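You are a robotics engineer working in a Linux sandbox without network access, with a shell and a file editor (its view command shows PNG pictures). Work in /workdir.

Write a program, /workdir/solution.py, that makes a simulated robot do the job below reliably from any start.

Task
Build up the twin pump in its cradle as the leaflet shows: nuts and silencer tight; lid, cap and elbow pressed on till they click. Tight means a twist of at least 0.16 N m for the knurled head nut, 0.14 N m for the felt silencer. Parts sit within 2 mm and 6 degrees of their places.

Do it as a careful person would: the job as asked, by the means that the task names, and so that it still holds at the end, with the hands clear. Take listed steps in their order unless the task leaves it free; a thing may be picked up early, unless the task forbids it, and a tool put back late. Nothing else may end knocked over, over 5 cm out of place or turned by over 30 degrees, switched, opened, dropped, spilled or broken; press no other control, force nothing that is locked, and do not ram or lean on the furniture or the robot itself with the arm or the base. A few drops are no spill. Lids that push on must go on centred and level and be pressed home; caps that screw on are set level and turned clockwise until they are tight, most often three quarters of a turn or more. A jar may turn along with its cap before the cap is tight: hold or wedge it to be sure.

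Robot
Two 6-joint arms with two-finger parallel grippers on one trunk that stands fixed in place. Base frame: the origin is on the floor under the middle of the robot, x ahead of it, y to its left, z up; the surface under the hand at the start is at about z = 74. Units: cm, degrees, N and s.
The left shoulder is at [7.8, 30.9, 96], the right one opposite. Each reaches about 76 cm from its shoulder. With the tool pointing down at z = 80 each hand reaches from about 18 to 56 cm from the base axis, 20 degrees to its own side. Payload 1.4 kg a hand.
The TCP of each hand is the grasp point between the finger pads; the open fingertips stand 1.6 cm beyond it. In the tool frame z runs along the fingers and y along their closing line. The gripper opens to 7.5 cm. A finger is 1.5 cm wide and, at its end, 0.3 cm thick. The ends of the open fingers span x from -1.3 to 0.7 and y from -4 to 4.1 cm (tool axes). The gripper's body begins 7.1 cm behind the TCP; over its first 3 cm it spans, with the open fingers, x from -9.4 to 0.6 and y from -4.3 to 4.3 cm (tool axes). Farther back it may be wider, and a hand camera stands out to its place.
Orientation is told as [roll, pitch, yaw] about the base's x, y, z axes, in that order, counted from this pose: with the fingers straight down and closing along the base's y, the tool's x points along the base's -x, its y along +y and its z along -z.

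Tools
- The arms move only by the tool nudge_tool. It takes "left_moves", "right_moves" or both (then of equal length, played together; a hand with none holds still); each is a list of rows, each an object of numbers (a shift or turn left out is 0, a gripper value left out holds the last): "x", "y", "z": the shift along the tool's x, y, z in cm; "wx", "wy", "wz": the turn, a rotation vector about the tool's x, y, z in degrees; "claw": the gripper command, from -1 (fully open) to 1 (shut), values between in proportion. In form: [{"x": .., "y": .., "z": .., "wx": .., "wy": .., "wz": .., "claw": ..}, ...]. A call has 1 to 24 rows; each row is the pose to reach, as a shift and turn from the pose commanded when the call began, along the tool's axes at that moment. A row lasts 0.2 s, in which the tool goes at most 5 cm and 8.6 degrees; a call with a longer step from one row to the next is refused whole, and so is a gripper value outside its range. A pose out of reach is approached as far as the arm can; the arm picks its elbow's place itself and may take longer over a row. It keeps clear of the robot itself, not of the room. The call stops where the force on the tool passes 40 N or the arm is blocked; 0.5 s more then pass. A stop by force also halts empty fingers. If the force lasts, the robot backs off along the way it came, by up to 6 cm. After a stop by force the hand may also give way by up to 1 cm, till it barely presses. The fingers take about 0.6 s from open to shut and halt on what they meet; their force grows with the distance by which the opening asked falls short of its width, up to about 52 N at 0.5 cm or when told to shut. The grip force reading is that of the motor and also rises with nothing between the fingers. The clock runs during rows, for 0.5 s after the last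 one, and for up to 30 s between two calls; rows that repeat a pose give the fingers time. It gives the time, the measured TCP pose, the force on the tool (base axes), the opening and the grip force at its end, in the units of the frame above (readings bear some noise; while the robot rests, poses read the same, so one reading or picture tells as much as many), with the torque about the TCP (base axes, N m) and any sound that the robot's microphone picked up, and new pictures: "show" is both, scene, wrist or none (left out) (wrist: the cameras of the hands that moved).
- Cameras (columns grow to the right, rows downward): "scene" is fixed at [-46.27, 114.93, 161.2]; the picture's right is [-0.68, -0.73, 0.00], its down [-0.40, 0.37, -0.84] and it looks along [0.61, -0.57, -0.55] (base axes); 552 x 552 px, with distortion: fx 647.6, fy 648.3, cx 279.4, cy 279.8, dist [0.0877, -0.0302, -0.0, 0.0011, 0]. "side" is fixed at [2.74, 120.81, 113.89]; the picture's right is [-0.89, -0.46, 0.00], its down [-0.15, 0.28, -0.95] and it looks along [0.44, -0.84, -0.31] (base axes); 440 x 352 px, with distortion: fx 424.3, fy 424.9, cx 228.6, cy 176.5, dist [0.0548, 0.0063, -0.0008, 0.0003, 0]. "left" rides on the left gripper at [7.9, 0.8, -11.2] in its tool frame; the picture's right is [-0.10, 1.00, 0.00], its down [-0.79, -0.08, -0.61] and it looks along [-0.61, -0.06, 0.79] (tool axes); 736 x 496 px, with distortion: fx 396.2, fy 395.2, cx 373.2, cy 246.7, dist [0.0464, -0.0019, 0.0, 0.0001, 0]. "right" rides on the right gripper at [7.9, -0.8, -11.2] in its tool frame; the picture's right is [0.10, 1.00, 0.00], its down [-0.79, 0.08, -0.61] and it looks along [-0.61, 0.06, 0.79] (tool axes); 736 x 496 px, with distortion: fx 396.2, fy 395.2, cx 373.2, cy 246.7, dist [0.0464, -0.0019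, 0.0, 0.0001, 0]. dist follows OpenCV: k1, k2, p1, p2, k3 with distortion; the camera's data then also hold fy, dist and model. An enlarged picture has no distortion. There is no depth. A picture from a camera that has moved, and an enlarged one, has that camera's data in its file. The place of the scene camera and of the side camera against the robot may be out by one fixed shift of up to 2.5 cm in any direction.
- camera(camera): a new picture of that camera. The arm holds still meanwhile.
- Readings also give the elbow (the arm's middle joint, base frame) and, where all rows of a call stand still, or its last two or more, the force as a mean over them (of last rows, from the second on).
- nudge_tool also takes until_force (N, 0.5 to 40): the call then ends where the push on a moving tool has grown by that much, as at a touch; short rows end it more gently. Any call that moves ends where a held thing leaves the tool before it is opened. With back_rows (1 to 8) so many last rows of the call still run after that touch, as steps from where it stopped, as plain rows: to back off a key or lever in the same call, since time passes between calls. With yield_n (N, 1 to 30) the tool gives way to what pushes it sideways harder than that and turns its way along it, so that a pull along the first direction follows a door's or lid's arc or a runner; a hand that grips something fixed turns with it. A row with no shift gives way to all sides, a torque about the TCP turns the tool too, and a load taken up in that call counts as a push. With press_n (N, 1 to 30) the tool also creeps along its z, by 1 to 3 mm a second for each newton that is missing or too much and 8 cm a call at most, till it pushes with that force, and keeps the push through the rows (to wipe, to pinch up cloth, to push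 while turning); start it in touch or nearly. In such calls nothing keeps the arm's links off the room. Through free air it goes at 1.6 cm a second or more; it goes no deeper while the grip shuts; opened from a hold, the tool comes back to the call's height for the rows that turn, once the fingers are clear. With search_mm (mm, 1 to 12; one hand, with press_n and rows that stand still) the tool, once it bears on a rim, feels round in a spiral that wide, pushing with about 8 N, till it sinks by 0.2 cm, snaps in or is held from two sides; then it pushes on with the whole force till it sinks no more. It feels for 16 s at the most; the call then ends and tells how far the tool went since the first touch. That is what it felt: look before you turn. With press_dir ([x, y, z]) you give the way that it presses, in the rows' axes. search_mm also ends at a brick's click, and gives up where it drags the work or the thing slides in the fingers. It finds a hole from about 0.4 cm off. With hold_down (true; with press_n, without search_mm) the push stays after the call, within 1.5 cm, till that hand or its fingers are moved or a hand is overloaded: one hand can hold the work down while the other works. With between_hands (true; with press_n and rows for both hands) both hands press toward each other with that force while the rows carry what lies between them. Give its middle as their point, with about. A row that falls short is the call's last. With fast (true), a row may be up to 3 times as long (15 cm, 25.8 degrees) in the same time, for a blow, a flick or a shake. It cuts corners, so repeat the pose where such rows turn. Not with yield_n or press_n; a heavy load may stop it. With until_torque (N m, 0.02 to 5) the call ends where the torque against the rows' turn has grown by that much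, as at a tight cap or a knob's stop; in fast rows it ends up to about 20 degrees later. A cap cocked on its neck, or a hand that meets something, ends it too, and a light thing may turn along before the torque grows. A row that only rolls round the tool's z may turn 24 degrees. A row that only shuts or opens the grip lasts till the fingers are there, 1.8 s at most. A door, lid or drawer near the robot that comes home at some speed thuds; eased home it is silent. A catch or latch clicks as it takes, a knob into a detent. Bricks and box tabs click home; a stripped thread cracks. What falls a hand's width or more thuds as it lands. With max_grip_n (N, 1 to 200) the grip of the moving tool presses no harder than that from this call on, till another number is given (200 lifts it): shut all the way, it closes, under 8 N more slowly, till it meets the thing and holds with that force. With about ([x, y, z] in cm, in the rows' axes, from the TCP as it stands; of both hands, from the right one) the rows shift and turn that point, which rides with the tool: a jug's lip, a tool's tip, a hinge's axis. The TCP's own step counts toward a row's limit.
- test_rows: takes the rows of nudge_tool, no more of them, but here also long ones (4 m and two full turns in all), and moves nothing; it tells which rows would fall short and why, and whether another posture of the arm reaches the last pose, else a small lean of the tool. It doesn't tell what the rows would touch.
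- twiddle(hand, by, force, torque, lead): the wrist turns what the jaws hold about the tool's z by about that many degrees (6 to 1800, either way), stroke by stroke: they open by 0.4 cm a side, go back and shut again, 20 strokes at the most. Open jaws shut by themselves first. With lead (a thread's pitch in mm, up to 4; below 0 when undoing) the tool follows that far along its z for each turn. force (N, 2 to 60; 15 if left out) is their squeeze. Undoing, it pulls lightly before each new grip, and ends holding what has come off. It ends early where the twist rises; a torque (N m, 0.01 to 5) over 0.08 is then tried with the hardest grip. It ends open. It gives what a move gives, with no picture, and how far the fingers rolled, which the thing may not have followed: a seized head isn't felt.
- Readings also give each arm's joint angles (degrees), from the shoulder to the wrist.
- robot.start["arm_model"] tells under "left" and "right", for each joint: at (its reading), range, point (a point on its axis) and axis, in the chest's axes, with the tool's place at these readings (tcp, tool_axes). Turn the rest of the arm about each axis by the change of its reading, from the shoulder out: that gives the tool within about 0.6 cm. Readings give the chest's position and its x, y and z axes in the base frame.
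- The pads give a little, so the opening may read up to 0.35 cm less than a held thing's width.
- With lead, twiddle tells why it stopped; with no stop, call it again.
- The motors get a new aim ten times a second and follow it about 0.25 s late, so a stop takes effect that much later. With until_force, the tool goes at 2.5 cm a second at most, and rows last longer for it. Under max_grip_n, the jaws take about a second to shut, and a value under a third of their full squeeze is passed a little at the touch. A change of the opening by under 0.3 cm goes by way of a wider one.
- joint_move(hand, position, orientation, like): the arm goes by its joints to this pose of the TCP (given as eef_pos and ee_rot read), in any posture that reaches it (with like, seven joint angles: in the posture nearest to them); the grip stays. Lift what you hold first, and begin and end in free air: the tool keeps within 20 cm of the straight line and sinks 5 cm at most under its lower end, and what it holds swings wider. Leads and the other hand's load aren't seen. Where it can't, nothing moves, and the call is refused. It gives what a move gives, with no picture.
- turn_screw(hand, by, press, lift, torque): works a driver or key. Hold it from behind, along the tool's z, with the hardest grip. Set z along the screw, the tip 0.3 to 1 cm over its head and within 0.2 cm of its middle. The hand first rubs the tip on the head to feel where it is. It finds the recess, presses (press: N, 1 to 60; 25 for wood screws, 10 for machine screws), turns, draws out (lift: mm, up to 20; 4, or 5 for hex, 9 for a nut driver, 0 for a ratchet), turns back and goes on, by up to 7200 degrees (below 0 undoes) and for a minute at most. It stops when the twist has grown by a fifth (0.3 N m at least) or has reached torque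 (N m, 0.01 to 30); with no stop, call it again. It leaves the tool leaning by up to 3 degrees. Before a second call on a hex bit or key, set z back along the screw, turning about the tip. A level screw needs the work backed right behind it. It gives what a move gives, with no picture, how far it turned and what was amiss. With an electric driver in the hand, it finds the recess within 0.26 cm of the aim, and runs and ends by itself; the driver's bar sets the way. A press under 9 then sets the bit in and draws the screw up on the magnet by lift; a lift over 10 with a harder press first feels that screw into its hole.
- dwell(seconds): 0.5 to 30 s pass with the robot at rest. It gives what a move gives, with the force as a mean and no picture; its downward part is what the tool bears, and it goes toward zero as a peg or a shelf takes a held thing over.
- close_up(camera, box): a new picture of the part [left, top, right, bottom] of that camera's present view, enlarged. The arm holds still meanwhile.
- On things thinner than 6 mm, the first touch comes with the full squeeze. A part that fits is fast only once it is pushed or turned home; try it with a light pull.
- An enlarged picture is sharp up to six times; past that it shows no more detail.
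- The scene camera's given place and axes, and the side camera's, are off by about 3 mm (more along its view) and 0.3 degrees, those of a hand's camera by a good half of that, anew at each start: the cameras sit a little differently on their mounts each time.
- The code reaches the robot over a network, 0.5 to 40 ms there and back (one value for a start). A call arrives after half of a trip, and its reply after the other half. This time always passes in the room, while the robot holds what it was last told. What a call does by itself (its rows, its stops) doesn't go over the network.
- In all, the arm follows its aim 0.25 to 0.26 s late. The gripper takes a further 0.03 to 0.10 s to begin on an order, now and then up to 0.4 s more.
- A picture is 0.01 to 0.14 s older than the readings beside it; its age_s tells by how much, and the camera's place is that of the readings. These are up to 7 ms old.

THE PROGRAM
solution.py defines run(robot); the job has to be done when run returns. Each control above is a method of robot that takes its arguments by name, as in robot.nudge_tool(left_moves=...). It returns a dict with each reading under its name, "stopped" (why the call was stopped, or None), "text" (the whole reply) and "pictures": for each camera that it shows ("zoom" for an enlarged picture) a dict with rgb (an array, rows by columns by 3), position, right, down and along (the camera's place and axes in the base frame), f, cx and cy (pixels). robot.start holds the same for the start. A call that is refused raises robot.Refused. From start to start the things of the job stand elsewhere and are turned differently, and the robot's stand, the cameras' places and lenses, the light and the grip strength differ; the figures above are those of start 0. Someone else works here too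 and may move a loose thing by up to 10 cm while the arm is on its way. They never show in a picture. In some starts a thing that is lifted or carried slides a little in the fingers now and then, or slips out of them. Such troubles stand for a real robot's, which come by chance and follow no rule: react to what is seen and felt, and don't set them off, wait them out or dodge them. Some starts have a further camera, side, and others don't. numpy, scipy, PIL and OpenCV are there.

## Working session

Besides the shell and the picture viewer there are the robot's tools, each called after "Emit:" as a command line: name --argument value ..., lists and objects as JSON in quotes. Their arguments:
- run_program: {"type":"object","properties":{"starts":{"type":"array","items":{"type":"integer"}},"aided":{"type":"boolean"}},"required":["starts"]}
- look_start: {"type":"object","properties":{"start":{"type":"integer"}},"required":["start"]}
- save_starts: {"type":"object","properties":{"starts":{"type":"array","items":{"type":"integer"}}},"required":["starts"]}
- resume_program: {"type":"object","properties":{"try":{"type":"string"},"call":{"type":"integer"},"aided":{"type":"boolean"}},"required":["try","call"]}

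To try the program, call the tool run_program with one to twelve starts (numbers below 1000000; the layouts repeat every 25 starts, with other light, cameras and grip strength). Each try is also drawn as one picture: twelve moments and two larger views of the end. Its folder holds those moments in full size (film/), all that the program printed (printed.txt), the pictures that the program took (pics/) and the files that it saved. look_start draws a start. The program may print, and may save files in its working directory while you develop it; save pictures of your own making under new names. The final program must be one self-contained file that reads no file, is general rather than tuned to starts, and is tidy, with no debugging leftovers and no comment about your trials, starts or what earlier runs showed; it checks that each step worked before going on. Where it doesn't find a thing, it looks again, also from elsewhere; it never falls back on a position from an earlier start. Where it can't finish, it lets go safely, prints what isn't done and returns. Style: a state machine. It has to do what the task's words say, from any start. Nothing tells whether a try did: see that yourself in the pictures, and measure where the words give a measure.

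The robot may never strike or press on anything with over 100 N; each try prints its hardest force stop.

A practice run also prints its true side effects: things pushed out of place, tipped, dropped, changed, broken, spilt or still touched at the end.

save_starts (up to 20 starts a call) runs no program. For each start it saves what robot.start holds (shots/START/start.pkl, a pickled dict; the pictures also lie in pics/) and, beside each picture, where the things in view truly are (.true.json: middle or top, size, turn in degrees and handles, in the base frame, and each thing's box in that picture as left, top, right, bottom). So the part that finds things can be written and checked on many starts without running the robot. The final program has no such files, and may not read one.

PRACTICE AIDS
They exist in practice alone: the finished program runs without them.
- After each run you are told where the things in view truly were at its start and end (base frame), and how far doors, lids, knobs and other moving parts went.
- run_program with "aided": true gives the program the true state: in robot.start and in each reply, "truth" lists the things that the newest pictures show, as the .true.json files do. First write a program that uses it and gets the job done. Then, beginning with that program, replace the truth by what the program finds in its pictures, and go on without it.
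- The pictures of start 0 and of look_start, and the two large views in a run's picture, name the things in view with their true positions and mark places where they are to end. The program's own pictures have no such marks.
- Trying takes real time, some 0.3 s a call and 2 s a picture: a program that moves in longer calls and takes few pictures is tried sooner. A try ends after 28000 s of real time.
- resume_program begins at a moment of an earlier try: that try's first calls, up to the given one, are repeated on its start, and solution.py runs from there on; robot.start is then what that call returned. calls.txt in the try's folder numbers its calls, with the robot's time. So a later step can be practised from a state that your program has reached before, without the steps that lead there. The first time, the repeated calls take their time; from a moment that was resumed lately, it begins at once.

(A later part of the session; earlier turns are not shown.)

```bash
cd /workdir; cmp solution.py runs/038_start242/solution.py && echo identical; ./py scratch/lint.py solution.py; grep -n -i -E "truth|workdir|open\(|debug|todo|trial|start [0-9]|earlier run" solution.py; grep -n "print(" solution.py; pgrep -fa "sleep 5100" | grep -v pgrep; cat runs/038_*/printed.txt | sort | uniq -c
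```

```text
identical
lines 2911 >120: 0 >130: 0 trail 0
2515:            print("%s: %s" % (self.state, trouble))
2690:            print("the %s has slid in the fingers" % part.kind.name)
2814:            print("the %s is not on its seat" % part.kind.name)
2839:        print("the %s doesn't sit right" % part.kind.name)
2898:                print("the %s hand stays where it is" % hand.side)
2899:        print("Not done: " + ", ".join(step.kind.name for step in self.steps))
2905:        print("The pump is built up.")
     12 The pump is built up.
      2 stage: the nut can't be set down here
      1 take: the gasket is no longer there
      1 take: the nut is no longer there
      1 take: the silver head is not in the fingers
```

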